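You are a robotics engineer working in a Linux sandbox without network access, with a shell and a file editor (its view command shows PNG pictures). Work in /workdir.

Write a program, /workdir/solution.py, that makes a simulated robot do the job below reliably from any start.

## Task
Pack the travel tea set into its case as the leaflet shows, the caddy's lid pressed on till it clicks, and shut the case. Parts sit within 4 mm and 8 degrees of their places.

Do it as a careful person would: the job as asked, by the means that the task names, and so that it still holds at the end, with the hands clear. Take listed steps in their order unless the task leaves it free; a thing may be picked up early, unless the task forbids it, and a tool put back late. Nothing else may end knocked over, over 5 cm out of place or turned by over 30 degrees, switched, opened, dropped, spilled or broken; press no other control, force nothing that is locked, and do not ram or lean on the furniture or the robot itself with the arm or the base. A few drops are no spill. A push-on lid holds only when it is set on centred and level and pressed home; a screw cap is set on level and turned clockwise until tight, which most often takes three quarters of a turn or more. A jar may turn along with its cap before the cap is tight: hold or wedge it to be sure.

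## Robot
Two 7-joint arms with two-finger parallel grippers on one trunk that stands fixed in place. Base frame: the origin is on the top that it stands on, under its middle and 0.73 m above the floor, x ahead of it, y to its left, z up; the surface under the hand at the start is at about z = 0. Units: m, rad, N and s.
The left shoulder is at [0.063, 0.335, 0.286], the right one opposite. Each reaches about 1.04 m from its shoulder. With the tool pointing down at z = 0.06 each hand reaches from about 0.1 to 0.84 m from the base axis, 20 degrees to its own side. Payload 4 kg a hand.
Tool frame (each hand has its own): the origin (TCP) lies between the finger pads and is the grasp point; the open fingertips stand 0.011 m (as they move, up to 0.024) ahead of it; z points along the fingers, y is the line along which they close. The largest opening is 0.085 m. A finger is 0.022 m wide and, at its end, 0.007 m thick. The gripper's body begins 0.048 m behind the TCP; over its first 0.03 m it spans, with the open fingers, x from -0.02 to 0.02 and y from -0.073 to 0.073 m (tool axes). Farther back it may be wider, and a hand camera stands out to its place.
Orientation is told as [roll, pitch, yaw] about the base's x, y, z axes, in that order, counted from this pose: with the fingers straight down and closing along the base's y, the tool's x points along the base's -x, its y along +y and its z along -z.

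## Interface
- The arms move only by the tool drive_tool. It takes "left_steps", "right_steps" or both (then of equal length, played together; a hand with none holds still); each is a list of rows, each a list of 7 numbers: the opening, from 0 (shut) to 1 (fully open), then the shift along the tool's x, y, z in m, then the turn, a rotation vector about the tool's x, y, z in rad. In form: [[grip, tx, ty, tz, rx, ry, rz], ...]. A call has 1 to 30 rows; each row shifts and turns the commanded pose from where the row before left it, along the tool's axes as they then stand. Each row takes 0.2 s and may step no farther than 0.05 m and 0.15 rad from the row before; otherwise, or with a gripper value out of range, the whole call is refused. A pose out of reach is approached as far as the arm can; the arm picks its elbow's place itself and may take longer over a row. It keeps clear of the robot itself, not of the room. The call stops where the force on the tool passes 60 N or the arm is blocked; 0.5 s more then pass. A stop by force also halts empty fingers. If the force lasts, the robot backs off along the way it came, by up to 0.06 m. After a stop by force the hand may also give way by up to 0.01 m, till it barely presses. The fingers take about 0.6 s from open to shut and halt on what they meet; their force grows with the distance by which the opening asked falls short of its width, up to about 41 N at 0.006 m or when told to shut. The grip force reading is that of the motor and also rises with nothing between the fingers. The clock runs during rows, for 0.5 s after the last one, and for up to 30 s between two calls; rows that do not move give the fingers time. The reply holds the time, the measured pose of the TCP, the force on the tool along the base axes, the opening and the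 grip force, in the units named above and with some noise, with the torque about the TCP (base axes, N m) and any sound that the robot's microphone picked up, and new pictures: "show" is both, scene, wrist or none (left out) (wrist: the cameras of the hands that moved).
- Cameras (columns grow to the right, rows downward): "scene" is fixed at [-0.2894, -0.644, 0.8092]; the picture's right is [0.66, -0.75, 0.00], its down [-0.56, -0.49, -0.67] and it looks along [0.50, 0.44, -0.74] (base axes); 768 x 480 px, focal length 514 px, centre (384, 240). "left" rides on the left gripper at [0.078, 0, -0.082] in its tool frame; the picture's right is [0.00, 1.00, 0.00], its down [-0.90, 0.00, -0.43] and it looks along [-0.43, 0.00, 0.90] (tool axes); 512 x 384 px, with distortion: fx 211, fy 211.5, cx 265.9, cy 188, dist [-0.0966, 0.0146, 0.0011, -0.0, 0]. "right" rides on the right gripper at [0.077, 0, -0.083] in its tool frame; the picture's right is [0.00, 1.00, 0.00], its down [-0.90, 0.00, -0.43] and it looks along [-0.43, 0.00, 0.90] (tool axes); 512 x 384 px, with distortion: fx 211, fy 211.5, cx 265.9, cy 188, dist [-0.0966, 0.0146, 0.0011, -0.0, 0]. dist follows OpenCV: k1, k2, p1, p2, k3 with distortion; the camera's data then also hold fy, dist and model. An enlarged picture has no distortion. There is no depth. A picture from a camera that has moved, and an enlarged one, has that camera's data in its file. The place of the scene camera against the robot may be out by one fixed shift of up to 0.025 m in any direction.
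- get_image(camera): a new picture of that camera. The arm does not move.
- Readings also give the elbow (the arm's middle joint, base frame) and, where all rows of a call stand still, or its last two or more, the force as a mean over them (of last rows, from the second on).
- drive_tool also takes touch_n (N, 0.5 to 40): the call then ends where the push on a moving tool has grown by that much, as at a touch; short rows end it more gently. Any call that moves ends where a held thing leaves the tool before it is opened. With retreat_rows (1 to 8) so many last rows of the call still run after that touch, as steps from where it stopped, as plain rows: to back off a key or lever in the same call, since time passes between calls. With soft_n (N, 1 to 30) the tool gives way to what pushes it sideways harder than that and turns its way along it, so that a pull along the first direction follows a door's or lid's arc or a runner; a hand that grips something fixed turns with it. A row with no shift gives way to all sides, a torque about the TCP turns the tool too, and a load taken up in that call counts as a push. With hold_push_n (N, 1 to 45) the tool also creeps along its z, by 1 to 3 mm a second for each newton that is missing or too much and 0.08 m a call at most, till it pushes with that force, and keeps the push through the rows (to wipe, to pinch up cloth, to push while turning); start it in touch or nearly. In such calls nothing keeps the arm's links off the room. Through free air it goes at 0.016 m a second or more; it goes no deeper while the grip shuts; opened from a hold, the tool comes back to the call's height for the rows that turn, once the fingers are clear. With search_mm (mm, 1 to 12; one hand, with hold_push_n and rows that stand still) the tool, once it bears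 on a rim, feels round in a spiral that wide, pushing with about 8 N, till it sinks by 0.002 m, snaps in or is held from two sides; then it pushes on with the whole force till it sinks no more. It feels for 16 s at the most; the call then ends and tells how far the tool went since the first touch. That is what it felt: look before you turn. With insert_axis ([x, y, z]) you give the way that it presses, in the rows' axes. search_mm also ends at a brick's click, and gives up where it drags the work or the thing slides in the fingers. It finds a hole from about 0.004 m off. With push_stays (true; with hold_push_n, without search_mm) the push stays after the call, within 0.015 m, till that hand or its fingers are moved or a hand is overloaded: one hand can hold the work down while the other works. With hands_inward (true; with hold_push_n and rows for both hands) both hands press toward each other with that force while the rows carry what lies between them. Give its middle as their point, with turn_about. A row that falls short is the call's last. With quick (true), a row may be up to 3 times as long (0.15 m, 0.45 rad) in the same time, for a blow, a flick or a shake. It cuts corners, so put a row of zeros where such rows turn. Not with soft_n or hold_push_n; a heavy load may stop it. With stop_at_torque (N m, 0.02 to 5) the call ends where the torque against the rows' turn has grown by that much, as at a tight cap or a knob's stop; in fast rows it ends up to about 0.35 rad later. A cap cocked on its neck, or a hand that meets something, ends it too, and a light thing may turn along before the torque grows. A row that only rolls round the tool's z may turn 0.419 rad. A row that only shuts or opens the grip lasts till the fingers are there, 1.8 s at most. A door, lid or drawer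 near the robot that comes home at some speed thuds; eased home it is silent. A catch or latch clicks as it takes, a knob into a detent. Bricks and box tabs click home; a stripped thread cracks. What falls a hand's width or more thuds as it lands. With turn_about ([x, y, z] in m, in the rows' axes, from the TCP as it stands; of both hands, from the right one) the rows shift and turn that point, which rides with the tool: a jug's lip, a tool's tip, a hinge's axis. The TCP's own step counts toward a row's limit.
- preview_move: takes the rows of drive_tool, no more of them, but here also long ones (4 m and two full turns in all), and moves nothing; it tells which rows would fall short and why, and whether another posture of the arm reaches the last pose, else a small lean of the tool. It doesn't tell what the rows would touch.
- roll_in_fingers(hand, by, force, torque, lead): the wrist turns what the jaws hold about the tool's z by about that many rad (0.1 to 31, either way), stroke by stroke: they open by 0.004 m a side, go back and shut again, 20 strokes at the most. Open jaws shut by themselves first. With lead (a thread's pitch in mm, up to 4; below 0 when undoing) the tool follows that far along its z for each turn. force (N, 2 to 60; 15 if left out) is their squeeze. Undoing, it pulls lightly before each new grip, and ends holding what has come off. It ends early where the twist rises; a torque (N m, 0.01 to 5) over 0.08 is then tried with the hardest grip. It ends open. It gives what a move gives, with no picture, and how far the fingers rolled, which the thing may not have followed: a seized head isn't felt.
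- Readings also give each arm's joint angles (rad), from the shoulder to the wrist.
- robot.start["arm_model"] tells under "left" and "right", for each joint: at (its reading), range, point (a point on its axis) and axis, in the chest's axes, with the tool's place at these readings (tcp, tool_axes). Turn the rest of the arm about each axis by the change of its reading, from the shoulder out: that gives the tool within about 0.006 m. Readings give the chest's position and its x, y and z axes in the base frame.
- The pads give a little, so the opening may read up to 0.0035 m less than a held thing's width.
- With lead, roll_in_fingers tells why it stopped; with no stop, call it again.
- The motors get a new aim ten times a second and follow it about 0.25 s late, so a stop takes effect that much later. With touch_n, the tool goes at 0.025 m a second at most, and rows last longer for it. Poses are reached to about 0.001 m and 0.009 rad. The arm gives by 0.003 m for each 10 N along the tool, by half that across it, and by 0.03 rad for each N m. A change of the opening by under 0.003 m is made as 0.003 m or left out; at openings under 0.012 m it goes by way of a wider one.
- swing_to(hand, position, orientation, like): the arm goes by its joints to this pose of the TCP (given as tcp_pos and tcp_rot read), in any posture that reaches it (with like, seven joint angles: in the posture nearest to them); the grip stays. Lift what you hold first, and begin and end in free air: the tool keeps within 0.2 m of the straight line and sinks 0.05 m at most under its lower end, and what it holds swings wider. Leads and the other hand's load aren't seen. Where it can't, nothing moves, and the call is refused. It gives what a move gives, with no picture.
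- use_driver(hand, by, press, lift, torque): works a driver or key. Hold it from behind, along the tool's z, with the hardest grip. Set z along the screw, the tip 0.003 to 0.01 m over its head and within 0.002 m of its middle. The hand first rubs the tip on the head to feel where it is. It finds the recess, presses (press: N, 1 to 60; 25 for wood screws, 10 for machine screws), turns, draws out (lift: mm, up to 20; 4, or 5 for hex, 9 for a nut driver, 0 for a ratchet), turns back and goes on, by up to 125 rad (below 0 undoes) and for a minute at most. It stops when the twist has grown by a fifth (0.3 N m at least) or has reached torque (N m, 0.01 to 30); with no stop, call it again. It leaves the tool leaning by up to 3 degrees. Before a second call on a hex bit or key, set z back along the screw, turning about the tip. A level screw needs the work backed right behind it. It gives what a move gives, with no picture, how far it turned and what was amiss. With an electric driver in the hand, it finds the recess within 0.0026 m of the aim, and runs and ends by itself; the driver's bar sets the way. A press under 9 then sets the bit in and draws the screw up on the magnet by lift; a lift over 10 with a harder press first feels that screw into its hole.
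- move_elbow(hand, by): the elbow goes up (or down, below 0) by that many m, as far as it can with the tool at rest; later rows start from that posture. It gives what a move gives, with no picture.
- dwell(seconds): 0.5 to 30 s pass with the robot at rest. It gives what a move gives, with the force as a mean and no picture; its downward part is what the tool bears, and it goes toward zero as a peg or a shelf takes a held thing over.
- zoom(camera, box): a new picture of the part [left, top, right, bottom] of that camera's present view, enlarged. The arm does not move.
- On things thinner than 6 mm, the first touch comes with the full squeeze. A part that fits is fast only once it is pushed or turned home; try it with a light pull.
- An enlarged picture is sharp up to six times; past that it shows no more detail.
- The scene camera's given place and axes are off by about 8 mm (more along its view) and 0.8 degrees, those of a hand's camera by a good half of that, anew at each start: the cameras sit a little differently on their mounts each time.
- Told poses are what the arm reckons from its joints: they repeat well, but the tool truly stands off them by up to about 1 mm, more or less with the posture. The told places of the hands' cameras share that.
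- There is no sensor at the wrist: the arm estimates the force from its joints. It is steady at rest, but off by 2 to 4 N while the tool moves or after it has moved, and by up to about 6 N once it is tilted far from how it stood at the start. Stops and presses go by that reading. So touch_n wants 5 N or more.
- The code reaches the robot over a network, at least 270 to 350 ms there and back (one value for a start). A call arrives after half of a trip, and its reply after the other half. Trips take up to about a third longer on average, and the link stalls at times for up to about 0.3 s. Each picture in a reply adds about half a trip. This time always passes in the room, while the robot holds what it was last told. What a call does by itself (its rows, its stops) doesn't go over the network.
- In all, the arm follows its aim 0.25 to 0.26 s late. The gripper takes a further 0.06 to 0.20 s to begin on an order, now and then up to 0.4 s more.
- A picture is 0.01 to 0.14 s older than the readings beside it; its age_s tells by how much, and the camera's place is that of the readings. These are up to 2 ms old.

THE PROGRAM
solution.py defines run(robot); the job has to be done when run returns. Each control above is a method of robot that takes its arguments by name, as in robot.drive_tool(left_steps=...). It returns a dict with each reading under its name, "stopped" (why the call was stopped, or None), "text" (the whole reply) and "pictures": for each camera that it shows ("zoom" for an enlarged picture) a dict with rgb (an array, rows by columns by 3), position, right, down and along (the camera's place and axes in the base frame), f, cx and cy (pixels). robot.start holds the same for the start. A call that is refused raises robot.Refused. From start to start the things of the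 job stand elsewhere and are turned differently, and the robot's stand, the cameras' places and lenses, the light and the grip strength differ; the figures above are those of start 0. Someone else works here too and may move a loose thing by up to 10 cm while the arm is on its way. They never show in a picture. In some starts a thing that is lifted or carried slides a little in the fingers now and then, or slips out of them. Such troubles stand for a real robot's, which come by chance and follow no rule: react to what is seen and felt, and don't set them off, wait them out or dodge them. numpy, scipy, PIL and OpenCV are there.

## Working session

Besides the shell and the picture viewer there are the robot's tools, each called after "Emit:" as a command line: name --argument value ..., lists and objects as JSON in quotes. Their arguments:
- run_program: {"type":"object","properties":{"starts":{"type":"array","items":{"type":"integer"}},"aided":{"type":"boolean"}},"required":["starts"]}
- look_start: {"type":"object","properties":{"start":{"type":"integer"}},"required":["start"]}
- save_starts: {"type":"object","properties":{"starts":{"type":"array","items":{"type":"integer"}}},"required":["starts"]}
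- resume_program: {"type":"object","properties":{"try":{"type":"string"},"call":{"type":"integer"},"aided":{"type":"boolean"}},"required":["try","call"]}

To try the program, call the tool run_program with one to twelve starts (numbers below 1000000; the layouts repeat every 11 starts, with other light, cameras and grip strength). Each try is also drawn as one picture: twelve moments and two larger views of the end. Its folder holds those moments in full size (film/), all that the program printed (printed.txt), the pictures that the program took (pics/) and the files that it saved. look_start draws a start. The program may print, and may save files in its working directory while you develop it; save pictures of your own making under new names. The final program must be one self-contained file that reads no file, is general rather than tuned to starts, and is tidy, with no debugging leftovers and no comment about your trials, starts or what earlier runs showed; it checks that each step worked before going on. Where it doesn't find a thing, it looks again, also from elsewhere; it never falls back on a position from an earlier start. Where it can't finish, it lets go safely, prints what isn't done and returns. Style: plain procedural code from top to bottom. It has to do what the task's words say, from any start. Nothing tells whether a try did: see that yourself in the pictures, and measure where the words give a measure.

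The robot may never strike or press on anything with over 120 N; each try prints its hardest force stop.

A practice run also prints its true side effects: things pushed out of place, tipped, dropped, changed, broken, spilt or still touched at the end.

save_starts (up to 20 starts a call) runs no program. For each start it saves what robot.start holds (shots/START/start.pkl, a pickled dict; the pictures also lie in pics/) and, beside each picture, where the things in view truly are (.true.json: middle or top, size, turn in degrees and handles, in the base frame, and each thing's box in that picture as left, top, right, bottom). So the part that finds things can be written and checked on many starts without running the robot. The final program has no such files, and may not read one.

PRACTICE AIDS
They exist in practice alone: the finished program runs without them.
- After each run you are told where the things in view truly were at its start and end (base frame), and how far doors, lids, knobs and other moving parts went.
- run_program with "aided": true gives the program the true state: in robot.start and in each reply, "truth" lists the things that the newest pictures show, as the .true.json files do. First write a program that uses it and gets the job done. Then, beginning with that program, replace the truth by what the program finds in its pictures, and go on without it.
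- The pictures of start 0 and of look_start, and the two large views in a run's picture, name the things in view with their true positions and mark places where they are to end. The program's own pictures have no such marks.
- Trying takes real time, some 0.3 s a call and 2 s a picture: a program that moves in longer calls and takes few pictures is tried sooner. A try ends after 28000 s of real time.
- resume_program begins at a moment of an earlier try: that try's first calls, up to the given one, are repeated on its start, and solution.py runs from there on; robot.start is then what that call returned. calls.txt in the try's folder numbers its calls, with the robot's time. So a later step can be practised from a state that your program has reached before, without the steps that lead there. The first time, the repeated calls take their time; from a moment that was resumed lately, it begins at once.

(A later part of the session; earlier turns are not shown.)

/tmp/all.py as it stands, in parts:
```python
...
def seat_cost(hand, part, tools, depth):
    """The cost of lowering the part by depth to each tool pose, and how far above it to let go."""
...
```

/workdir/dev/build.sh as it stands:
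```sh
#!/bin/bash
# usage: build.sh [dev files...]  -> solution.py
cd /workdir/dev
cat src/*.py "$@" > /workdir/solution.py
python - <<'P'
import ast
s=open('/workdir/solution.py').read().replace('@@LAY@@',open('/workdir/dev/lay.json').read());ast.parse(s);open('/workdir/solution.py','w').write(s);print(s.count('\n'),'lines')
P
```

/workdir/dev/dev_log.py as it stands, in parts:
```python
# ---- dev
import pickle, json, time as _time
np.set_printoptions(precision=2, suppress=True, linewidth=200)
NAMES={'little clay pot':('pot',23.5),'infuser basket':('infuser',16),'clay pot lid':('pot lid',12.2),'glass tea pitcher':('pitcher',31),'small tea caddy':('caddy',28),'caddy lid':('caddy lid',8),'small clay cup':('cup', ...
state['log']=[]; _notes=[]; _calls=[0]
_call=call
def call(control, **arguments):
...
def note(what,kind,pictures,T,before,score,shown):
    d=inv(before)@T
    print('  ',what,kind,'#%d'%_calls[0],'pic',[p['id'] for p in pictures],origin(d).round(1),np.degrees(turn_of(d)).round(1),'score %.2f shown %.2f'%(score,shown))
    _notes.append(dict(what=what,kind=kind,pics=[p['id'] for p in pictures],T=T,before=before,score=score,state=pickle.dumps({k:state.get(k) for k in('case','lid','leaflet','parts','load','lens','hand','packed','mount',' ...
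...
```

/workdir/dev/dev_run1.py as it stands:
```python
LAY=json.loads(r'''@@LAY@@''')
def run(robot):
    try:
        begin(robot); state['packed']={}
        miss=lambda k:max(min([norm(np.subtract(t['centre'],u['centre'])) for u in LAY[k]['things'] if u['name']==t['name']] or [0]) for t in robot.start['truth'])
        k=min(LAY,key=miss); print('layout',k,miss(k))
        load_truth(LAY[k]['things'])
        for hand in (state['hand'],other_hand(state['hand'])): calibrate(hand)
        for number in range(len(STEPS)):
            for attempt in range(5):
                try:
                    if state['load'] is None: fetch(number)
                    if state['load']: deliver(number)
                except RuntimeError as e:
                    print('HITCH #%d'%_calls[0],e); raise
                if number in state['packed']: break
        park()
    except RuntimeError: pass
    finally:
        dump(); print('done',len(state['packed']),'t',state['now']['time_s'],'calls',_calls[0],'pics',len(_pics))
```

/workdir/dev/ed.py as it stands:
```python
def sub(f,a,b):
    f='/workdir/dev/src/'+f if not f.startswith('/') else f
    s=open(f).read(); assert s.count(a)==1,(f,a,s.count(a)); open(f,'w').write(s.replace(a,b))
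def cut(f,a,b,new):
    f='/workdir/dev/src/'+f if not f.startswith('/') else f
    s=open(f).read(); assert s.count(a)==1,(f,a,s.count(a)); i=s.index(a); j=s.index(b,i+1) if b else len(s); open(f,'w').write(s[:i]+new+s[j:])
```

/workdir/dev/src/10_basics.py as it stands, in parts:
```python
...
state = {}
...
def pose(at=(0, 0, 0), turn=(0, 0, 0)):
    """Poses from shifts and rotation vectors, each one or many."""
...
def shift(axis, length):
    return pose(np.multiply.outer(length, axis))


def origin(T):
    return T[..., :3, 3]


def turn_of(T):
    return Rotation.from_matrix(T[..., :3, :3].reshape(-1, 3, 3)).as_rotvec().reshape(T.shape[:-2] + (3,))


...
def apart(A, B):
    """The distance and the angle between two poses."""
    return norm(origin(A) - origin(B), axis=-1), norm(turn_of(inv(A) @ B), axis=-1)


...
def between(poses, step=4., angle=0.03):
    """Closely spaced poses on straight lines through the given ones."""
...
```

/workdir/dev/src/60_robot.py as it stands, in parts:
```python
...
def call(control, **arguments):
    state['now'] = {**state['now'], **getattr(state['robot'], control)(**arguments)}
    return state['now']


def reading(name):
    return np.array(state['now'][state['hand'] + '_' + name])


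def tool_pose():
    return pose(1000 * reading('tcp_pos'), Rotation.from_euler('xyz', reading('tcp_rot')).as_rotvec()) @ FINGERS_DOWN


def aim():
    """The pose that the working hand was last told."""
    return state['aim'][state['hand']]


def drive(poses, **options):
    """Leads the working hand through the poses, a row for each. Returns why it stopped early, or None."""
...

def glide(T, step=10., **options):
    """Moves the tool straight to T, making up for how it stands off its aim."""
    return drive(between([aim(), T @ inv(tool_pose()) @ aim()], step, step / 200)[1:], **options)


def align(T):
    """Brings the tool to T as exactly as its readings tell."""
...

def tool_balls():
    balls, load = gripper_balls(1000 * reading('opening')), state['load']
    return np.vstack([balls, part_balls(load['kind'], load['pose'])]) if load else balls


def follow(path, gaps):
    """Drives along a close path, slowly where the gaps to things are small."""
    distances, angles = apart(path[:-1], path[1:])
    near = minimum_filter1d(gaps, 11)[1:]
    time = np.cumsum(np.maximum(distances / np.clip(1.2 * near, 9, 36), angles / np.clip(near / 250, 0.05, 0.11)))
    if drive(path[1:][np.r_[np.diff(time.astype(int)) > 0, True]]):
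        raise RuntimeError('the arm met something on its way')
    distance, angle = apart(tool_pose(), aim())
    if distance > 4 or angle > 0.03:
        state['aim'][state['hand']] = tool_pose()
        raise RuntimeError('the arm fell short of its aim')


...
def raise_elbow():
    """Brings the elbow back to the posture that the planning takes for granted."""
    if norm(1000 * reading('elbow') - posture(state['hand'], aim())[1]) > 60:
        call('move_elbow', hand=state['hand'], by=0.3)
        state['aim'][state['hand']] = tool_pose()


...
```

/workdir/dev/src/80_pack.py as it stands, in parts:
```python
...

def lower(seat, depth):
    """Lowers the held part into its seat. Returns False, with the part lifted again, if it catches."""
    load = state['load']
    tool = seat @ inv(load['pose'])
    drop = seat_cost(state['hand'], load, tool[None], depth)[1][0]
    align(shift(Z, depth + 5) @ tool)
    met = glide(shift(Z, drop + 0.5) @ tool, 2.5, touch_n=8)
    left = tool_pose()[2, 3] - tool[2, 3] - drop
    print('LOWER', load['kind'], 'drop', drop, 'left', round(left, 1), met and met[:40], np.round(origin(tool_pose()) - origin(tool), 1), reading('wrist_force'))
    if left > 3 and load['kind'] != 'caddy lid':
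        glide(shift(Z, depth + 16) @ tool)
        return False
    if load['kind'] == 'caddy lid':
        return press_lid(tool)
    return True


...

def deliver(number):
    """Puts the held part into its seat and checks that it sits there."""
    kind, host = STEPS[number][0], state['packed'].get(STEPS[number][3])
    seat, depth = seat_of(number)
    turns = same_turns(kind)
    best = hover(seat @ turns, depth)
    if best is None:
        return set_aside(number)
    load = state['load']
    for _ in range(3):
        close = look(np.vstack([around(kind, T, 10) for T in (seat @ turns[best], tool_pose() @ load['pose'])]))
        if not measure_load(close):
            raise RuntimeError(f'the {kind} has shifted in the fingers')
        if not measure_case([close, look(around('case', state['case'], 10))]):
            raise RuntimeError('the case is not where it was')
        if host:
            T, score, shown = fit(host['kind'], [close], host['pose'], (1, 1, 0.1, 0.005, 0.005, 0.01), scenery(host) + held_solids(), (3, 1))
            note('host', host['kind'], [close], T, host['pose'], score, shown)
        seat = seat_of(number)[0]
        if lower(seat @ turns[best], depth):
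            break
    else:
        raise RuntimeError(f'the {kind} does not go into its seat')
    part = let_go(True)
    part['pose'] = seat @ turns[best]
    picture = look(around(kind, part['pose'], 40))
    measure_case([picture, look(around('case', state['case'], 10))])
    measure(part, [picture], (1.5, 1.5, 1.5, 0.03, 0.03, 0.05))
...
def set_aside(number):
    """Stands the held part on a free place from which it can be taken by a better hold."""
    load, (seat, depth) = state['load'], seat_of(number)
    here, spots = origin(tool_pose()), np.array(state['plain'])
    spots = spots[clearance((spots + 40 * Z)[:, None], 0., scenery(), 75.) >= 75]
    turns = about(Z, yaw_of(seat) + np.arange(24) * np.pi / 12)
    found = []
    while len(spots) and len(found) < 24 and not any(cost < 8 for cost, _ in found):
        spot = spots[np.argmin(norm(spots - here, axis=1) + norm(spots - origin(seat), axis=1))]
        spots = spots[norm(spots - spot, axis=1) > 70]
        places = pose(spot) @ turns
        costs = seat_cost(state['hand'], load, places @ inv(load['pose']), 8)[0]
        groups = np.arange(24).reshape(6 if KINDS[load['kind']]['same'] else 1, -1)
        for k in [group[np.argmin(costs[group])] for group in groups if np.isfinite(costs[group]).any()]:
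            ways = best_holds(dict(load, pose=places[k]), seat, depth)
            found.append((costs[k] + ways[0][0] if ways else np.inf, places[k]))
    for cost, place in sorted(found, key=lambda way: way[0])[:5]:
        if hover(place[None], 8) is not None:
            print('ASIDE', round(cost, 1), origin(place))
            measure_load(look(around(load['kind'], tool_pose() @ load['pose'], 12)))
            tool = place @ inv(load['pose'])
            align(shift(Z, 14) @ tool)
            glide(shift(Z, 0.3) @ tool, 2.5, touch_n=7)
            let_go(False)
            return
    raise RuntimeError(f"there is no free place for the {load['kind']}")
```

Emit:
run_program --starts '[9]' --aided true

```text
start 9: the program ran to its end; ended at 159 s after 123 calls; force stops 0; side effects: none; picture: runs/014_start9/film.png
truly, at the start (base frame, m): travel tea case middle [0.282, -0.137, 0.015], turned -92.0 degrees; little clay pot middle [0.409, 0.235, 0.032], turned 174.0 degrees; infuser basket middle [0.461, 0.329, 0.021], turned -70.0 degrees; clay pot lid middle [0.217, 0.067, 0.012], turned -53.0 degrees; glass tea pitcher middle [0.422, -0.341, 0.039], turned -86.0 degrees; small tea caddy middle [0.433, -0.491, 0.036], turned 169.0 degrees; small clay cup middle [0.271, 0.328, 0.021], turned -76.0 degrees; small clay cup middle [0.249, 0.225, 0.024], turned 141.0 degrees; small clay cup middle [0.254, -0.343, 0.024], turned -86.0 degrees; small clay cup middle [0.349, -0.357, 0.024], turned 146.0 degrees; bamboo tea scoop middle [0.266, -0.49, 0.016], turned -93.0 degrees; caddy lid middle [0.354, -0.468, 0.016], turned -64.0 degrees; travel tea case lid middle [0.418, -0.142, 0.093], turned to 108.0 degrees (shut 0.0, open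 108.0); second tea set board middle [0.346, -0.407, 0.004], turned -86.0 degrees; tea set leaflet middle [0.625, 0.256, 0.133], turned -92.0 degrees; first tea set board middle [0.337, 0.214, 0.004], turned -89.0 degrees
truly, at the end (base frame, m): travel tea case middle [0.282, -0.137, 0.015], turned -92.0 degrees; little clay pot middle [0.409, 0.235, 0.032], turned 174.0 degrees; infuser basket middle [0.461, 0.329, 0.021], turned -70.0 degrees; clay pot lid middle [0.217, 0.067, 0.012], turned -53.0 degrees; glass tea pitcher middle [0.422, -0.341, 0.039], turned -86.0 degrees; small tea caddy middle [0.433, -0.491, 0.036], turned 169.0 degrees; small clay cup middle [0.271, 0.328, 0.021], turned -76.0 degrees; small clay cup middle [0.249, 0.225, 0.024], turned 141.0 degrees; small clay cup middle [0.254, -0.343, 0.024], turned -86.0 degrees; small clay cup middle [0.349, -0.357, 0.024], turned 146.0 degrees; bamboo tea scoop middle [0.266, -0.49, 0.016], turned -93.0 degrees; caddy lid middle [0.354, -0.468, 0.016], turned -64.0 degrees; second tea set board middle [0.346, -0.407, 0.004], turned -86.0 degrees
truly, parts that move: travel tea case lid turns from 0 (shut) to 108 (open) degrees: 108 at the start, 108 to 108 on the way, 108 at the end
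xxxxxxxxxxxxxxxxxxxxxxxxxxxxxxxxxxxxxxxxxxxxxxxxxxxxxxxxxxxxxxxxxxxxxxxxxxxxxxxxxxxxxxxxxxxxxxxxxxxxxxxxxxxxxxxxxxxxxxxxxxxxxxxxxxxxxxxxxxxxxxxxxxxxxxxxxxxxxxxxxxxxxxxxxxxxxxxxxxxxxxxxxxxxxxxxxxxxxxxxxxxxxxxxxxxxxxxxxxxxxxxxxxxxxxxxxxxxxxxxxxxxxxxxxxxxxxxxxxxxxxxxxxxxxxxxxxxxxxxxxxxxxxxxxxxxxxxxxxxxxxxxxxxxxxxxxxxxxxxxxxxxxxxxxxxxxxxxxxxxxxxxxxxxxxxxxxxxxxxxxxxxxxxxxxxxxxxxxxxxxxxxxxxxxxxxxxxxxxxxxxxxxxxxxxxxxxxxxxxxxxxxxxxxxxxxxxxxxxxxxxxxxxxxxxxxxxxxxxxxxxxxxxxxxxxxxxxxxxxxxxxxxxxxxxxxxxxxxxxxxxxxxxxxxxxxxxxxxxxxxxxxxxxxxxxxxxxxxxxxxxxxxxxxxxxxxxxxxxxxxxxxxxxxxxxxxxxxxxxxxxxxxxxxxxxxxxxxxxxxxxxxxxxxxxxxxxxxxxxxxxxxxxxxxxxxxxxxxxxxxxxxxxxxxxxxxxxxxxxxxxxxxxxxxxxxxxxxxxxxxxxxxxxxxxxxxxxxxxxxxxxxxxxxxxxxxxxxxxxxxxxxxxxxxxxxxxxxxxxxxxxxxxxxxxxxxxxxxxxxxxxxxxxxxxxxxxxxxxxxxxxxxxxxxxxxxxxxxxxxxxxxxxxxxxxxxxxxxxxxxxxxxxxxxxxxxxxxxxxxxxxxxxxxxxxxxxxxxxxxxxxxxxxxxxxxxxxxxxxxxxxxxxxxxxxxxxxxxxxxxxxxxxxxxxxxxxxxxxxxxxxxxxxxxxxxxxxxxxxxxxxxxxxxxxxxxxxxxxxxxxxxxxxxxxxxxxxxxxxxxxxxxxxxxxxxxxxxxxxxxxxxxxxxxxxxxxxxxxxxxxxxxxxxxxxxxxxxxxxxxxxxxxxxxxxxxxxxxxxxxxxxxxxxxxxxxxxxxxxxxxxxxxxxxxxxxxxxxxxxxxxxxxxxxxxxxxxxxxxxxxxxxxxxxxxxxxxxxxxxxxxxxxxxxxxxxxxxxxxxxxxxxxxxxxxxxxxxxxxxxxxxxxxxxxxxxxxxxxxxxxxxxxxxxxxxxxxxxxxxxxxxxxxxxxxxxxxxxxxxxxxxxxxxxxxxxxxxxxxxxxxxxxxxxxxxxxxxxxxxxxxxxxxxxxxxxxxxxxxxxxxxxxxxxxxxxxxxxxxxxxxxxxxxxxxxxxxxxxxxxxxxxxxxxxxxxxxxxxxxxxxxxxxxxxxxxxxxxxxxxxxxxxxxxxxxxxxxxxxxxxxxxxxxxxxxxxxxxxxxxxxxxxxxxxxxxxxxxxxxxxxxxxxxxxxxxxxxxxxxxxxxxxxxxxxxxxxxxxxxxxxxxxxxxxxxxxxxxxxxxxxxxxxxxxxxxxxxxxxxxxxxxxxxxxxxxxxxxxxxxxxxxxxxxxxxxxxxxxxxxxxxxxxxxxxxxxxxxxxxxxxxxxxxxxxxxxxxxxxxxxxxxxxxxxxxxxxxxxxxxxxxxxxxxxxxxxxxxxxxxxxxxxxxxxxxxxxxxxxxxxxxxxxxxxxxxxxxxxxxxxxxxxxxxxxxxxxxxxxxxxxxxxxxxxxxxxxxxxxxxxxxxxxxxxxxxxxxxxxxxxxxxxxxxxxxxxxxxxxxxxxxxxxxxxxxxxxxxxxxxxxxxxxxxxxxxxxxxxxxxxxxxxxxxxxxxxxxxxxxxxxxxxxxxxxxxxxxxxxxxxxxxxxxxxxxxxxxxxxxxxxxxxxxxxxxxxxxxxxxxxxxxxxxxxxxxxxxxxxxxxxxxxxxxxxxxxxxxxxxxxxxxxxxxxxxxxxxxxxxxxxxxxxxxxxxxxxxxxxxxxxxxxxxxxxxxxxxxxxxxxxxxxxxxxxxxxxxxxxxxxxxxxxxxxxxxxxxxxxxxxxxxxxxxxxxxxxxxxxxxxxxxxxxxxxxxxxxxxxxxxxxxxxxxxxxxxxxxxxxxxxxxxxxxxxxxxxxxxxxxxxxxxxxxxxxxxxxxxxxxxxxxxxxxxxxxxxxxxxxxxxxxxxxxxxxxxxxxxxxxxxxxxxxxxxxxxxxxxxxxxxxxxxxxxxxxxxxxxxxxxxxxxxxxxxxxxxxxxxxxxxxxxxxxxxxxxxxxxxxxxxxxxxxxxxxxxxxxxxxxxxxxxxxxxxxxxxxxxxxxxxxxxxxxxxxxxxxxxxxxxxxxxxxxxxxxxxxxxxxxxxxxxxxxxxxxxxxxxxxxxxxxxxxxxxxxxxxxxxxxxxxxxxxxxxxxxxxxxxxxxxxxxxxxxxxxxxxxxxx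xxxxxxxxxxxxxxxxxxxxxxxxxxxxxxxxxxxxxxxxxxxxxxxxxxxxxxxxxxxxxxxxxxxxxxxxxxxxxxxxxxxxxxxxxxxxxxxxxxx
```

```bash
cd /workdir/runs/014_start9; grep -v xxxx printed.txt | sed 's/  */ /g; s/\. / /g; s/\.\]/]/g' | cut -d' ' -f1,2,6- | head -115
```

```text
A arrive 200] err [0.1 0.6 0.3] [ 2 -4 -4] [-660 374 293 1772 -129 1014 -143] [-0.8 0 -0.1] 26.8
A wait 200] err [-0.1 0.3 0.8] [ 2 -4 -4] [-660 374 293 1772 -129 1014 -143] [-0.9 0 -0.2] 27.8
A wait 200] err [-0.1 0.3 0.7] [ 2 -4 -4] [-660 374 293 1772 -129 1014 -143] [-0.8 0 -0.2] 28.9
A wait 200] err [-0.1 0.3 0.7] [ 2 -4 -4] [-660 374 293 1772 -129 1014 -143] [-0.8 0 -0.3] 29.9
A down3 197] err [0 0.3 0.3] [ 2 -4 -4] [-661 377 291 1777 -131 1004 -141] [-1.2 0.9 -0.3] 31.0
A down3 194] err [0.2 0.5 0.3] [ 2 -4 -4] [-661 382 291 1782 -133 995 -140] [-0.5 0.2 -0.8] 32.0
A down3 191] err [0 0.1 0 ] [ 2 -4 -4] [-661 387 290 1787 -134 986 -138] [-0.6 -1.1 -0.6] 33.0
A down3 188] err [0.1 0 0.8] [ 2 -4 -4] [-663 389 290 1791 -136 979 -136] [ 0.8 -1 -1.5] 34.1
A down3 185] err [-0.3 0.6 0.2] [ 2 -4 -4] [-663 394 290 1799 -138 967 -134] [2.2 0.4 0.1] 35.2
A down3 182] err [-0.7 0.8 0.1] [ 3 -3 -4] [-665 398 288 1805 -140 958 -133] [ 1.6 0.9 -0.4] 36.3
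A down3 179] err [-0.4 0.4 -0.2] [ 2 -4 -4] [-665 403 288 1808 -141 949 -131] [-0.6 1.4 0.9] 37.3
A down3 176] err [0.1 0.1 0.7] [ 2 -4 -4] [-667 407 286 1812 -143 942 -129] [-0.8 0.6 0.7] 38.4
A x+1 176 ] err [-0.2 0.2 0.8] [ 2 -4 -4] [-667 407 286 1812 -143 942 -129] [-0.8 0.6 0.7] 39.4
A x+1 176 ] err [-0.5 0.2 0.8] [ 2 -4 -4] [-667 407 286 1812 -143 942 -129] [-0.8 0.6 0.6] 40.4
A x+1 176 ] err [-0.8 0.2 0.8] [ 2 -4 -4] [-667 407 286 1812 -143 942 -129] [-0.8 0.6 0.6] 41.5
A x+1 176 ] err [0.3 0.2 0.8] [ 2 -4 -4] [-663 408 286 1808 -143 944 -133] [-0.5 0.8 0.1] 42.6
A x+1 176 ] err [-0.1 0.2 0.8] [ 2 -4 -4] [-665 408 286 1808 -143 944 -133] [-0.4 1 0.1] 43.6
A x+1 176 ] err [-0.4 0.2 0.8] [ 2 -4 -4] [-665 408 286 1808 -143 944 -133] [-0.6 0.9 0.1] 44.7
A x-1 176 ] err [-0.1 0.2 0.8] [ 2 -4 -4] [-665 408 286 1808 -143 944 -133] [-0.4 0.9 0.1] 45.7
A x-1 176 ] err [0.2 0.2 0.8] [ 2 -4 -4] [-665 408 286 1808 -143 944 -133] [-0.4 0.9 0.1] 46.8
A x-1 176 ] err [0.5 0.2 0.8] [ 2 -4 -4] [-665 408 286 1808 -143 944 -133] [-0.5 0.9 0.2] 47.9
A x-1 176 ] err [-1 0.1 0.5] [ 2 -4 -4] [-667 407 286 1812 -143 942 -129] [-0.3 1.5 0.7] 48.9
A x-1 176 ] err [-0.5 0.2 0.6] [ 2 -4 -4] [-667 407 286 1812 -143 942 -129] [-0.4 1.5 0.8] 49.9
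A x-1 176] err [-0.2 0.2 0.6] [ 2 -4 -4] [-667 407 286 1812 -143 942 -129] [-0.4 1.5 0.7] 51.0
A y+1 176 ] err [-0.2 -0.1 0.6] [ 2 -4 -4] [-667 407 286 1812 -143 942 -129] [-0.4 1.5 0.7] 52.1
A y+1 176 ] err [-0.2 -0.4 0.6] [ 2 -4 -4] [-667 407 286 1812 -143 942 -129] [-0.3 1.4 0.7] 53.1
A y+1 176 ] err [-1 0 0.5] [ 2 -4 -4] [-665 405 288 1815 -143 941 -129] [0.1 1.8 0.4] 54.2
A y+1 176 ] err [-1 -0.3 0.5] [ 2 -4 -4] [-665 405 288 1815 -143 941 -129] [0.1 1.8 0.3] 55.2
A y+1 176 ] err [0.1 0.1 0.8] [ 2 -4 -4] [-663 405 286 1815 -143 941 -133] [0.2 1.8 0.3] 56.3
A y+1 176 ] err [ 0 -0.3 0.8] [ 2 -4 -4] [-663 405 286 1815 -143 941 -133] [0.2 1.8 0.4] 57.3
A y-1 176 ] err [0 0 0.8] [ 2 -4 -4] [-663 405 286 1815 -143 941 -133] [0.2 1.8 0.3] 58.4
A y-1 176 ] err [0 0.3 0.8] [ 2 -4 -4] [-663 405 286 1815 -143 941 -133] [0.2 1.8 0.4] 59.5
A y-1 176 ] err [-0.9 0 0.5] [ 2 -4 -4] [-667 405 288 1815 -143 941 -129] [0.1 1.8 0.7] 60.5
A y-1 176 ] err [-0.8 0.3 0.5] [ 2 -4 -4] [-667 405 288 1815 -143 941 -129] [0.1 1.9 0.7] 61.6
A y-1 176 ] err [-0.2 -0.1 0.5] [ 2 -4 -4] [-667 407 286 1812 -143 942 -129] [ 0.3 2.4 -0.1] 62.6
A y-1 176] err [-0.2 0.2 0.5] [ 2 -4 -4] [-667 407 286 1812 -143 942 -129] [0.4 2.6 0 ] 63.7
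A rx+1 176] err [-0.2 0.2 0.5] [ 0 -1 -4] [-667 407 286 1812 -143 942 -129] [0.4 2.5 0 ] 64.7
A rx+1 176] err [-0.2 0.2 0.5] [-1 2 -4] [-667 407 286 1812 -143 942 -129] [0.3 2.5 0 ] 65.8
A rx+1 176] err [-0.2 0.2 0.5] [-2 5 -4] [-667 407 286 1812 -143 942 -129] [0.4 2.5 0 ] 66.8
A rx+1 176] err [-0.2 0.1 0.5] [ 2 1 -3] [-675 407 284 1812 -152 942 -119] [-0.5 1.2 -0.3] 67.8
A rx+1 176] err [-0.2 0.1 0.5] [ 1 4 -3] [-675 407 284 1812 -152 942 -119] [-0.5 1.2 -0.3] 68.9
A rx+1 176] err [-0.2 0.1 0.5] [-1 6 -3] [-675 407 284 1812 -152 942 -119] [-0.6 1.1 -0.3] 70.0
A rx-1 176] err [-0.2 0.1 0.5] [ 1 4 -3] [-675 407 284 1812 -152 942 -119] [-0.6 1.1 -0.3] 71.0
A rx-1 176] err [-0.2 0.1 0.5] [ 2 1 -3] [-675 407 284 1812 -152 942 -119] [-0.6 1.1 -0.4] 72.1
A rx-1 176] err [-0.2 0.1 0.5] [ 3 -2 -3] [-675 407 284 1812 -152 942 -119] [-0.6 1.1 -0.3] 73.2
A rx-1 176] err [0 0.2 0.5] [-1 3 -4] [-667 407 286 1812 -143 942 -129] [-0.3 1.9 -0.1] 74.3
A rx-1 176] err [-0.2 0.2 0.5] [-0 0 -4] [-667 407 286 1812 -143 942 -129] [-0.7 1.4 -0.6] 75.3
A rx-1 176] err [-0.2 0.2 0.5] [ 1 -3 -4] [-667 407 286 1812 -143 942 -129] [-0.7 1.3 -0.5] 76.3
A up20 196] err [-0.3 0.5 0.2] [-1 -4 -4] [-660 379 293 1782 -131 998 -140] [-0.5 0.4 -1.6] 77.8
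A down10 186] err [-0.4 -0.1 0.5] [ 1 -3 -4] [-663 393 291 1796 -138 972 -134] [-1.1 1.1 -0.4] 79.2
A touch10 176] err [-0.2 -0.2 0.1] [ 1 -3 -4] [-667 408 288 1810 -145 942 -127] [-0.8 0.2 -0.5] 81.1
A up20 196] err [-0.1 -0.1 0.7] [-1 -4 -4] [-660 379 295 1778 -133 1002 -140] [-1.7 -1.1 -0.1] 82.5
A down10 186] err [-0.2 -0.3 0.2] [ 1 -3 -4] [-663 394 291 1794 -138 972 -133] [-0.1 -0.5 -1.1] 84.0
A touch10 176] err [-0.6 0.2 1.2] [ 1 -3 -4] [-665 407 290 1810 -145 944 -127] [-0.3 0.1 -1 ] 85.9
A up20 196] err [-0.1 0 0.9] [ 1 -3 -4] [-658 379 297 1778 -133 1002 -140] [-0.6 0 0.7] 87.3
A down10 186] err [-0.3 -0.2 1.4] [ 1 -3 -4] [-661 393 293 1794 -138 974 -134] [-1.4 1.6 1 ] 88.8
A touch10 176] err [-0.1 0 1.2] [ 1 -3 -4] [-663 407 291 1812 -145 944 -127] [-1.7 0.8 -0.1] 90.6
B arrive 201.2] err [0 0 0] [-0 -0 -0] [ -415 396 515 1824 126 874 -1326] [-1.6 1.9 -1 ] 95.0
B wait 201.2] err [ 0 0.1 -0.2] [ 1 -1 3] [ -415 396 515 1824 126 874 -1326] [-1.6 1.9 -1.1] 96.0
B wait 201.2] err [ 0 0.1 -0.2] [ 1 -1 3] [ -415 396 515 1824 126 874 -1326] [-1.6 1.9 -1.1] 97.1
B wait 201.2] err [ 0 0.1 -0.2] [ 1 -1 3] [ -415 396 515 1824 126 874 -1326] [-1.6 1.9 -1.1] 98.1
B down3 198.2] err [-0.1 0.1 -0.2] [ 1 -1 3] [ -415 401 515 1831 124 864 -1326] [-0.5 -0.5 1.3] 99.2
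B down3 195.2] err [-0.1 -0.1 -0.7] [ 1 -1 3] [ -417 407 515 1834 122 855 -1328] [0.1 1 0.7] 100.2
B down3 192.2] err [-0.1 -0.3 -0.6] [ 1 -1 3] [ -417 412 513 1840 120 845 -1328] [-1.6 1.2 -0.1] 101.3
B down3 189.2] err [-0.1 0 -0.5] [-0 -0 1] [ -419 415 513 1845 119 836 -1328] [-1.3 1.6 0.6] 102.3
B down3 186.2] err [ 0.2 -0.2 -0.9] [-0 -0 1] [ -421 422 511 1848 117 827 -1328] [-0.5 0.5 0.6] 103.4
B down3 183.2] err [ 0.6 -0.5 -0.2] [-1 -2 2] [ -421 426 511 1852 115 819 -1328] [-0.3 0.5 0.3] 104.4
B down3 180.2] err [-0.1 -0.1 -0.9] [-0 -0 2] [ -421 431 511 1859 115 808 -1330] [-0.6 -0.7 -0.1] 105.5
B down3 177.2] err [ 0 -0.2 -0.5] [-0 -0 2] [ -422 436 510 1862 113 801 -1330] [-0.7 1 -0.5] 106.5
B x+1 177.2] err [-0.1 -0.3 -0.2] [-1 -2 3] [ -422 435 510 1862 113 801 -1330] [-0.6 1 -0.4] 107.6
B x+1 177.2] err [-0.4 -0.3 -0.2] [-0 -0 2] [ -422 435 510 1862 113 801 -1330] [-0.7 1.1 -0.4] 108.6
B x+1 177.2] err [ 0.9 -0.4 -0.2] [-1 -2 3] [ -421 438 510 1857 112 803 -1332] [-1.8 1.7 -1.3] 109.7
B x+1 177.2] err [ 0.4 -0.4 -0.3] [-1 -2 3] [ -421 438 510 1859 112 803 -1332] [-1.8 1.7 -1.2] 110.7
B x+1 177.2] err [ 0.1 -0.4 -0.3] [-1 -2 3] [ -421 438 510 1859 112 803 -1332] [-1.7 1.7 -1.3] 111.8
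B x+1 177.2] err [-0.2 -0.4 -0.3] [-1 -2 3] [ -421 438 510 1859 112 803 -1332] [-1.8 1.7 -1.2] 112.9
B x-1 177.2] err [ 0.1 -0.4 -0.3] [-1 -2 3] [ -421 438 510 1859 112 803 -1332] [-1.8 1.7 -1.3] 113.9
B x-1 177.2] err [ 0.4 -0.4 -0.3] [-1 -2 3] [ -421 438 510 1859 112 803 -1332] [-1.8 1.7 -1.2] 115.0
B x-1 177.2] err [ 0.7 -0.4 -0.3] [-1 -2 3] [ -421 438 510 1859 112 803 -1332] [-1.8 1.7 -1.2] 116.0
B x-1 177.2] err [-0.2 -0.1 -0.5] [-1 -1 1] [ -422 436 510 1861 112 801 -1330] [-0.3 2 -1.1] 117.1
B x-1 177.2] err [ 0.5 -0.1 -0.8] [ 1 -1 2] [ -421 436 510 1861 112 801 -1330] [-0.8 2 -0.5] 118.2
B x-1 177.2] err [-0.7 -0.1 -0.5] [ 1 -1 2] [ -422 435 511 1864 113 799 -1328] [-0.2 2.2 -0.1] 119.2
B y+1 177.2] err [-0.5 -0.4 -0.4] [ 1 -1 2] [ -422 435 511 1864 113 799 -1330] [-0.2 2.2 0 ] 120.3
B y+1 177.2] err [-0.5 -0.7 -0.4] [ 1 -1 2] [ -422 435 511 1864 113 799 -1330] [-0.2 2.2 0 ] 121.4
B y+1 177.2] err [ 0.4 -0.2 -0.5] [ 1 -1 2] [ -421 435 511 1864 113 799 -1332] [-0.2 1.7 0.1] 122.4
B y+1 177.2] err [ 0.3 -0.5 -0.5] [ 0 -1 2] [ -421 435 511 1864 113 799 -1332] [-0.2 1.7 0 ] 123.5
B y+1 177.2] err [-0.5 0 -1 ] [ 1 -1 2] [ -419 433 511 1868 113 798 -1332] [ 0.4 1.1 -0.1] 124.5
B y+1 177.2] err [-0.5 -0.4 -1 ] [ 1 -1 2] [ -419 433 511 1868 113 798 -1332] [ 0.4 1.1 -0.2] 125.6
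B y-1 177.2] err [-0.5 -0.1 -1 ] [ 1 -1 2] [ -419 433 511 1868 113 798 -1332] [ 0.4 1 -0.2] 126.7
B y-1 177.2] err [-0.5 0.2 -1 ] [ 1 -1 2] [ -419 433 511 1868 113 798 -1332] [ 0.4 1.1 -0.2] 127.7
B y-1 177.2] err [ 0.2 -0.3 -0.6] [-1 -2 2] [ -421 435 511 1864 113 799 -1332] [-0.6 1.2 -0.5] 128.8
B y-1 177.2] err [ 0.2 0.1 -0.7] [-0 -0 2] [ -421 435 511 1864 113 799 -1332] [-0.6 1.2 -0.5] 129.8
B y-1 177.2] err [ 0.2 0.4 -0.7] [-1 -2 3] [ -421 435 511 1864 113 799 -1332] [-0.6 1.3 -0.5] 130.9
B y-1 177.2] err [-0.5 -0.2 -0.9] [ 1 -1 0] [ -422 435 511 1864 112 799 -1328] [-0.3 1.3 -0.9] 131.9
B rx+1 177.2] err [-0.5 -0.2 -0.8] [1 1 2] [ -422 435 511 1864 112 799 -1328] [-0.3 1.3 -0.9] 132.9
B rx+1 177.2] err [-0.5 -0.2 -0.8] [2 3 1] [ -422 435 511 1864 112 799 -1328] [-0.3 1.3 -0.9] 134.0
B rx+1 177.2] err [ 0 -0.5 -0.2] [ 4 -6 -0] [ -429 428 508 1869 106 789 -1323] [-0.6 -0.1 -0.6] 135.0
B rx+1 177.2] err [ 0 -0.6 -0.4] [ 5 -3 -1] [ -429 428 508 1869 106 789 -1323] [-0.6 -0.2 -0.5] 136.1
B rx+1 177.2] err [ 0 -0.6 -0.3] [ 7 -1 -2] [ -429 428 508 1869 106 789 -1323] [-0.6 -0.2 -0.5] 137.2
B rx+1 177.2] err [ 0 -0.6 -0.4] [ 2 -5 -3] [ -426 424 511 1878 108 777 -1328] [-2.3 0.9 -0.3] 138.2
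B rx-1 177.2] err [ 0 -0.5 -0.3] [ 0 -7 -2] [ -426 424 511 1878 108 777 -1328] [-2.3 1 -0.3] 139.3
B rx-1 177.2] err [ 0 -0.5 -0.4] [ 5 -3 -1] [ -429 428 508 1869 106 789 -1323] [-2.7 0 0.1] 140.3
B rx-1 177.2] err [ 0 -0.5 -0.4] [ 4 -6 -0] [ -429 428 508 1869 106 789 -1323] [-2.6 0.1 0.2] 141.4
B rx-1 177.2] err [ 0 -0.5 -0.4] [ 2 -8 1] [ -429 428 508 1869 106 789 -1323] [-2.6 0.1 0.1] 142.4
B rx-1 177.2] err [ 0.2 -0.7 -0.4] [ 8 -5 1] [ -431 433 506 1859 103 801 -1318] [-3.7 -0.5 0 ] 143.5
B rx-1 177.2] err [ 0.1 -0.6 -0.4] [ 6 -7 2] [ -431 433 506 1861 103 801 -1318] [-3.7 -0.6 0 ] 144.5
B up20 197.2] err [-0.1 -0.3 0.1] [ 6 -7 2] [ -422 400 515 1831 112 860 -1312] [-1 1.2 -1.7] 146.0
B down10 187.2] err [-0.2 -0.1 -0.7] [ 6 -7 2] [ -426 417 511 1847 106 831 -1314] [-1.5 0.6 -1 ] 147.5
B touch10 177.2] err [ 0.1 0 -0.4] [ 6 -7 2] [ -429 433 510 1861 101 801 -1316] [-1.5 1.5 1.2] 149.3
B up20 197.2] err [-0.5 0 0.4] [ 6 -7 2] [ -421 400 518 1831 112 860 -1312] [-0.1 0.3 -1.7] 150.8
B down10 187.2] err [ 0 -0.5 -0.4] [ 7 -6 2] [ -438 415 494 1845 117 834 -1325] [ 0.1 0.5 -0.8] 152.3
B touch10 177.2] err [ 0.1 -0.2 -0.6] [ 6 -7 2] [ -442 431 492 1861 112 803 -1326] [-0.4 1 0.9] 154.1
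B up20 197.2] err [ 0.5 -0.5 0.7] [ 5 -9 2] [ -433 398 499 1829 120 864 -1321] [-1.4 2.1 0.5] 155.6
B down10 187.2] err [ 0.3 -0.6 0 ] [ 7 -6 2] [ -436 415 497 1843 115 834 -1323] [-2.9 1.2 0.6] 157.0
B touch10 177.2] err [-0.2 -0.2 0 ] [ 6 -7 2] [ -438 431 496 1861 110 803 -1325] [-0.1 0.3 0.7] 158.9
```

```bash
cd /workdir/dev
python - <<'E'
from ed import *
cut('60_robot.py','def glide(','def tool_balls','''def glide(T, step=10., **options):
    """Moves the tool straight to T. Returns why it stopped early, or None."""
    return drive(between([aim(), T], step, step / 200)[1:], **options)


''')
sub('60_robot.py','''    distance, angle = apart(tool_pose(), aim())
    if distance > 4 or angle > 0.03:
        state['aim'][state['hand']] = tool_pose()
        raise RuntimeError('the arm fell short of its aim')
''','''    for _ in range(3):
        distance, angle = apart(tool_pose(), aim())
        if distance < 2.5 and angle < 0.025:
            return
        print('OFF', distance, angle, reading('joint angles'))
        drive(aim()[None])
    state['aim'][state['hand']] = tool_pose()
    if distance > 6 or angle > 0.05:
        raise RuntimeError('the arm fell short of its aim')
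''')
sub('60_robot.py','aim())[1]) > 60','aim())[1]) > 140')
cut('80_pack.py','def lower(','def deliver','''def steady(place):
    """Brings the held part down to the place in short steps. Returns the shift that makes up for the arm's mean error."""
    load, errors = state['load'], []
    for height in (9, 6, 3, 0):
        step = shift(Z, height) @ place
        glide(step @ inv(load['pose']), 5.)
        errors.append(origin(tool_pose() @ load['pose']) - origin(step))
    return pose(-np.mean(errors, axis=0))


def lower(seat, depth):
    """Lowers the held part into its seat. Returns False, with the part lifted again, if it catches."""
    load = state['load']
    tool = seat @ inv(load['pose'])
    drop = seat_cost(state['hand'], load, tool[None], depth)[1][0]
    told = steady(shift(Z, depth + 5) @ seat) @ tool
    print('   bias', (origin(told) - origin(tool)).round(1), np.degrees(turn_of(tool_pose() @ inv(tool))).round(1))
    glide(shift(Z, depth + 2.5) @ told)
    for _ in range(3):
        met = glide(shift(Z, drop + 0.5) @ told, 2.5, touch_n=12)
        left = tool_pose()[2, 3] - tool[2, 3] - drop
        print('LOWER #%d' % _calls[0], load['kind'], 'drop', drop, 'left', round(left, 1), bool(met), np.round(origin(tool_pose()) - origin(tool), 1), reading('wrist_force'))
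        if load['kind'] == 'caddy lid' and left < 9:
            return press_lid(tool)
        if left < 3:
            return True
        if left + drop > depth - 1.5:
            break
        glide(shift(Z, 2) @ aim())
    glide(shift(Z, depth + 16) @ tool, 5.)
    return False


def press_lid(tool):
    for k in range(12):
        glide(shift(Z, -2) @ aim(), 1.)
        text = state['now']['text']
        call('dwell', seconds=0.5)
        print('PRESS', np.round(origin(tool_pose()) - origin(tool), 1), reading('wrist_force'), [t for t in text.split('\\n') if 'click' in t or 'ound' in t])
        if reading('wrist_force')[2] > 45 or 'click' in text:
            break
    glide(shift(Z, 1) @ tool_pose() if 0 else shift(Z, reading('wrist_force')[2] * 0.3) @ aim())
    return True


''')
sub('80_pack.py','''            note('host', host['kind'], [close], T, host['pose'], score, shown)
''','''            note('host', host['kind'], [close], T, host['pose'], score, shown)
            if score > 0.5: host['pose'] = T
''')
sub('80_pack.py','''            tool = place @ inv(load['pose'])
            align(shift(Z, 14) @ tool)
''','''            tool = place @ inv(load['pose'])
            glide(shift(Z, 14) @ tool)
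''')
sub('/workdir/dev/dev_run1.py',"""'pics',len(_pics))""","""'pics',len(_pics))""")
sub('/workdir/dev/dev_log.py',"""# ---- dev
""","""# ---- dev
_print=print
def print(*a):
    with open('log.txt','a') as f: _print(*a,file=f)
    if str(a[0]).startswith(('done','HITCH','Not','The')): _print(*a)
""")
E
./build.sh dev_log.py dev_run1.py
```

```text
1325 lines
```

Emit:
run_program --starts '[9,0,3,5]' --aided true

```text
start 9: the program ran to its end; ended at 119 s after 43 calls; force stops 0; side effects: none; picture: runs/015_start9/film.png
truly, at the start (base frame, m): travel tea case middle [0.282, -0.137, 0.015], turned -92.0 degrees; little clay pot middle [0.409, 0.235, 0.032], turned 174.0 degrees; infuser basket middle [0.461, 0.329, 0.021], turned -70.0 degrees; clay pot lid middle [0.217, 0.067, 0.012], turned -53.0 degrees; glass tea pitcher middle [0.422, -0.341, 0.039], turned -86.0 degrees; small tea caddy middle [0.433, -0.491, 0.036], turned 169.0 degrees; small clay cup middle [0.271, 0.328, 0.021], turned -76.0 degrees; small clay cup middle [0.249, 0.225, 0.024], turned 141.0 degrees; small clay cup middle [0.254, -0.343, 0.024], turned -86.0 degrees; small clay cup middle [0.349, -0.357, 0.024], turned 146.0 degrees; bamboo tea scoop middle [0.266, -0.49, 0.016], turned -93.0 degrees; caddy lid middle [0.354, -0.468, 0.016], turned -64.0 degrees; travel tea case lid middle [0.418, -0.142, 0.093], turned to 108.0 degrees (shut 0.0, open 108.0); second tea set board middle [0.346, -0.407, 0.004], turned -86.0 degrees; tea set leaflet middle [0.625, 0.256, 0.133], turned -92.0 degrees; first tea set board middle [0.337, 0.214, 0.004], turned -89.0 degrees
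truly, at the end (base frame, m): travel tea case middle [0.282, -0.137, 0.015], turned -92.0 degrees; little clay pot middle [0.389, 0.176, 0.032], turned 175.0 degrees; infuser basket middle [0.461, 0.329, 0.021], turned -70.0 degrees; clay pot lid middle [0.217, 0.067, 0.012], turned -53.0 degrees; glass tea pitcher middle [0.422, -0.341, 0.039], turned -86.0 degrees; small tea caddy middle [0.433, -0.491, 0.036], turned 169.0 degrees; small clay cup middle [0.271, 0.328, 0.021], turned -76.0 degrees; small clay cup middle [0.249, 0.225, 0.024], turned 141.0 degrees; small clay cup middle [0.254, -0.343, 0.024], turned -86.0 degrees; small clay cup middle [0.349, -0.357, 0.024], turned 146.0 degrees; bamboo tea scoop middle [0.266, -0.49, 0.016], turned -93.0 degrees; caddy lid middle [0.354, -0.468, 0.016], turned -64.0 degrees; first tea set board middle [0.337, 0.214, 0.004], turned -89.0 degrees; tea set leaflet middle [0.625, 0.256, 0.133], turned -92.0 degrees; travel tea case lid middle [0.418, -0.142, 0.093], turned to 108.0 degrees (shut 0.0, open 108.0); flask leaflet middle [0.587, 0.26, -0.177], turned -90.0 degrees
truly, parts that move: travel tea case lid turns from 0 (shut) to 108 (open) degrees: 108 at the start, 108 to 108 on the way, 108 at the end
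HITCH #43 the pot is not where it was
done 0 t 118.1 calls 43 pics 11

start 0: the program ran to its end; ended at 650 s after 352 calls; force stops 0; side effects: none; picture: runs/015_start0/film.png
truly, at the start (base frame, m): travel tea case middle [0.215, -0.223, 0.015], turned -89.0 degrees; little clay pot middle [0.243, -0.021, 0.026], turned -72.0 degrees; infuser basket middle [0.236, 0.199, 0.024], turned 61.0 degrees; clay pot lid middle [0.224, 0.098, 0.02], turned 51.0 degrees; glass tea pitcher middle [0.317, -0.427, 0.039], turned -33.0 degrees; small tea caddy middle [0.351, -0.539, 0.036], turned 72.0 degrees; small clay cup middle [0.126, 0.178, 0.024], turned 92.0 degrees; small clay cup middle [0.136, 0.087, 0.024], turned 168.0 degrees; small clay cup middle [0.157, -0.458, 0.024], turned -19.0 degrees; small clay cup middle [0.228, -0.43, 0.024], turned -90.0 degrees; bamboo tea scoop middle [0.104, -0.551, 0.013], turned 69.0 degrees; caddy lid middle [0.231, -0.585, 0.016], turned -130.0 degrees; tea set leaflet middle [0.487, 0.171, 0.133], turned -90.0 degrees; travel tea case lid middle [0.351, -0.222, 0.093], turned to 108.0 degrees (shut 0.0, open 108.0); second tea set board middle [0.233, -0.5, 0.004], turned -90.0 degrees; first tea set board middle [0.233, 0.11, 0.004], turned -90.0 degrees
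truly, at the end (base frame, m): travel tea case middle [0.217, -0.223, 0.015], turned -89.0 degrees; little clay pot middle [0.242, -0.153, 0.032], turned -89.0 degrees; infuser basket middle [0.242, -0.152, 0.041], turned 47.0 degrees; clay pot lid middle [0.243, -0.153, 0.062], turned 15.0 degrees; glass tea pitcher middle [0.246, -0.248, 0.039], turned -90.0 degrees; small tea caddy middle [0.246, -0.316, 0.036], turned -164.0 degrees; small clay cup middle [0.174, -0.21, 0.024], turned -44.0 degrees; small clay cup middle [0.173, -0.133, 0.024], turned -165.0 degrees; small clay cup middle [0.175, -0.21, 0.034], turned 63.0 degrees; small clay cup middle [0.173, -0.133, 0.034], turned -58.0 degrees; bamboo tea scoop middle [0.174, -0.295, 0.031], turned -89.0 degrees; caddy lid middle [0.246, -0.316, 0.06], turned -78.0 degrees; second tea set board middle [0.233, -0.5, 0.004], turned -90.0 degrees
truly, parts that move: travel tea case lid turns from 0 (shut) to 108 (open) degrees: 108 at the start, 108 to 108 on the way, 108 at the end
done 11 t 649.4 calls 352 pics 67

start 3: the program ran to its end; ended at 607 s after 331 calls; force stops 0; side effects: none; picture: runs/015_start3/film.png
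truly, at the start (base frame, m): travel tea case middle [0.263, -0.236, 0.015], turned -88.0 degrees; little clay pot middle [0.169, 0.093, 0.032], turned -175.0 degrees; infuser basket middle [0.363, 0.227, 0.02], turned -169.0 degrees; clay pot lid middle [0.281, -0.037, 0.012], turned 166.0 degrees; glass tea pitcher middle [0.195, -0.41, 0.039], turned 88.0 degrees; small tea caddy middle [0.394, -0.531, 0.036], turned -101.0 degrees; small clay cup middle [0.257, 0.213, 0.024], turned 152.0 degrees; small clay cup middle [0.375, -0.037, 0.016], turned -157.0 degrees; small clay cup middle [0.195, -0.489, 0.024], turned 138.0 degrees; small clay cup middle [0.28, -0.469, 0.024], turned -56.0 degrees; bamboo tea scoop middle [0.287, -0.614, 0.014], turned 96.0 degrees; caddy lid middle [0.155, -0.578, 0.014], turned 126.0 degrees; tea set leaflet middle [0.551, 0.041, 0.133], turned -87.0 degrees; travel tea case lid middle [0.398, -0.232, 0.093], turned to 108.0 degrees (shut 0.0, open 108.0); second tea set board middle [0.283, -0.5, 0.004], turned -90.0 degrees; first tea set board middle [0.283, 0.11, 0.004], turned -90.0 degrees
truly, at the end (base frame, m): travel tea case middle [0.263, -0.236, 0.015], turned -88.0 degrees; little clay pot middle [0.288, -0.164, 0.032], turned -88.0 degrees; infuser basket middle [0.288, -0.164, 0.041], turned 61.0 degrees; clay pot lid middle [0.289, -0.164, 0.062], turned -177.0 degrees; glass tea pitcher middle [0.293, -0.26, 0.039], turned -89.0 degrees; small tea caddy middle [0.295, -0.328, 0.036], turned -89.0 degrees; small clay cup middle [0.221, -0.223, 0.024], turned 168.0 degrees; small clay cup middle [0.221, -0.223, 0.034], turned -131.0 degrees; small clay cup middle [0.219, -0.147, 0.034], turned 19.0 degrees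; bamboo tea scoop middle [0.223, -0.309, 0.028], turned -88.0 degrees; caddy lid middle [0.295, -0.328, 0.061], turned -121.0 degrees; second tea set board middle [0.283, -0.5, 0.004], turned -90.0 degrees
truly, parts that move: travel tea case lid turns from 0 (shut) to 108 (open) degrees: 108 at the start, 108 to 108 on the way, 108 at the end
done 11 t 607.0 calls 331 pics 65

start 5: the program ran to its end; ended at 150 s after 63 calls; force stops 0; side effects: none; picture: runs/015_start5/film.png
truly, at the start (base frame, m): travel tea case middle [0.253, -0.17, 0.015], turned -179.0 degrees; little clay pot middle [0.214, 0.024, 0.032], turned -71.0 degrees; infuser basket middle [0.332, 0.197, 0.024], turned 136.0 degrees; clay pot lid middle [0.316, -0.037, 0.012], turned -36.0 degrees; glass tea pitcher middle [0.313, -0.44, 0.039], turned -90.0 degrees; small tea caddy middle [0.365, -0.53, 0.033], turned 167.0 degrees; small clay cup middle [0.158, 0.157, 0.024], turned 93.0 degrees; small clay cup middle [0.111, -0.017, 0.016], turned 124.0 degrees; small clay cup middle [0.228, -0.43, 0.024], turned -90.0 degrees; bamboo tea scoop middle [0.213, -0.518, 0.016], turned 15.0 degrees; caddy lid middle [0.286, -0.604, 0.016], turned 34.0 degrees; tea set leaflet middle [0.491, 0.097, 0.133], turned -92.0 degrees; first tea set board middle [0.233, 0.11, 0.004], turned -90.0 degrees; travel tea case lid middle [0.256, -0.305, 0.093], turned to 108.0 degrees (shut 0.0, open 108.0); second tea set board middle [0.233, -0.5, 0.004], turned -90.0 degrees
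truly, at the end (base frame, m): travel tea case middle [0.253, -0.17, 0.015], turned -179.0 degrees; little clay pot middle [0.325, -0.195, 0.032], turned -179.0 degrees; infuser basket middle [0.275, 0.133, 0.024], turned 136.0 degrees; clay pot lid middle [0.316, -0.037, 0.012], turned -36.0 degrees; glass tea pitcher middle [0.313, -0.44, 0.039], turned -90.0 degrees; small clay cup middle [0.158, 0.157, 0.024], turned 93.0 degrees; small clay cup middle [0.111, -0.017, 0.016], turned 124.0 degrees; small clay cup middle [0.145, -0.43, 0.024], turned -90.0 degrees; small clay cup middle [0.228, -0.43, 0.024], turned -90.0 degrees; bamboo tea scoop middle [0.213, -0.518, 0.016], turned 15.0 degrees; first tea set board middle [0.233, 0.11, 0.004], turned -90.0 degrees; tea set leaflet middle [0.491, 0.097, 0.133], turned -92.0 degrees; flask leaflet middle [0.487, 0.16, -0.177], turned -90.0 degrees
truly, parts that move: travel tea case lid turns from 0 (shut) to 108 (open) degrees: 108 at the start, 108 to 108 on the way, 108 at the end
HITCH #63 the infuser could not be gripped
done 1 t 150.0 calls 63 pics 16
```

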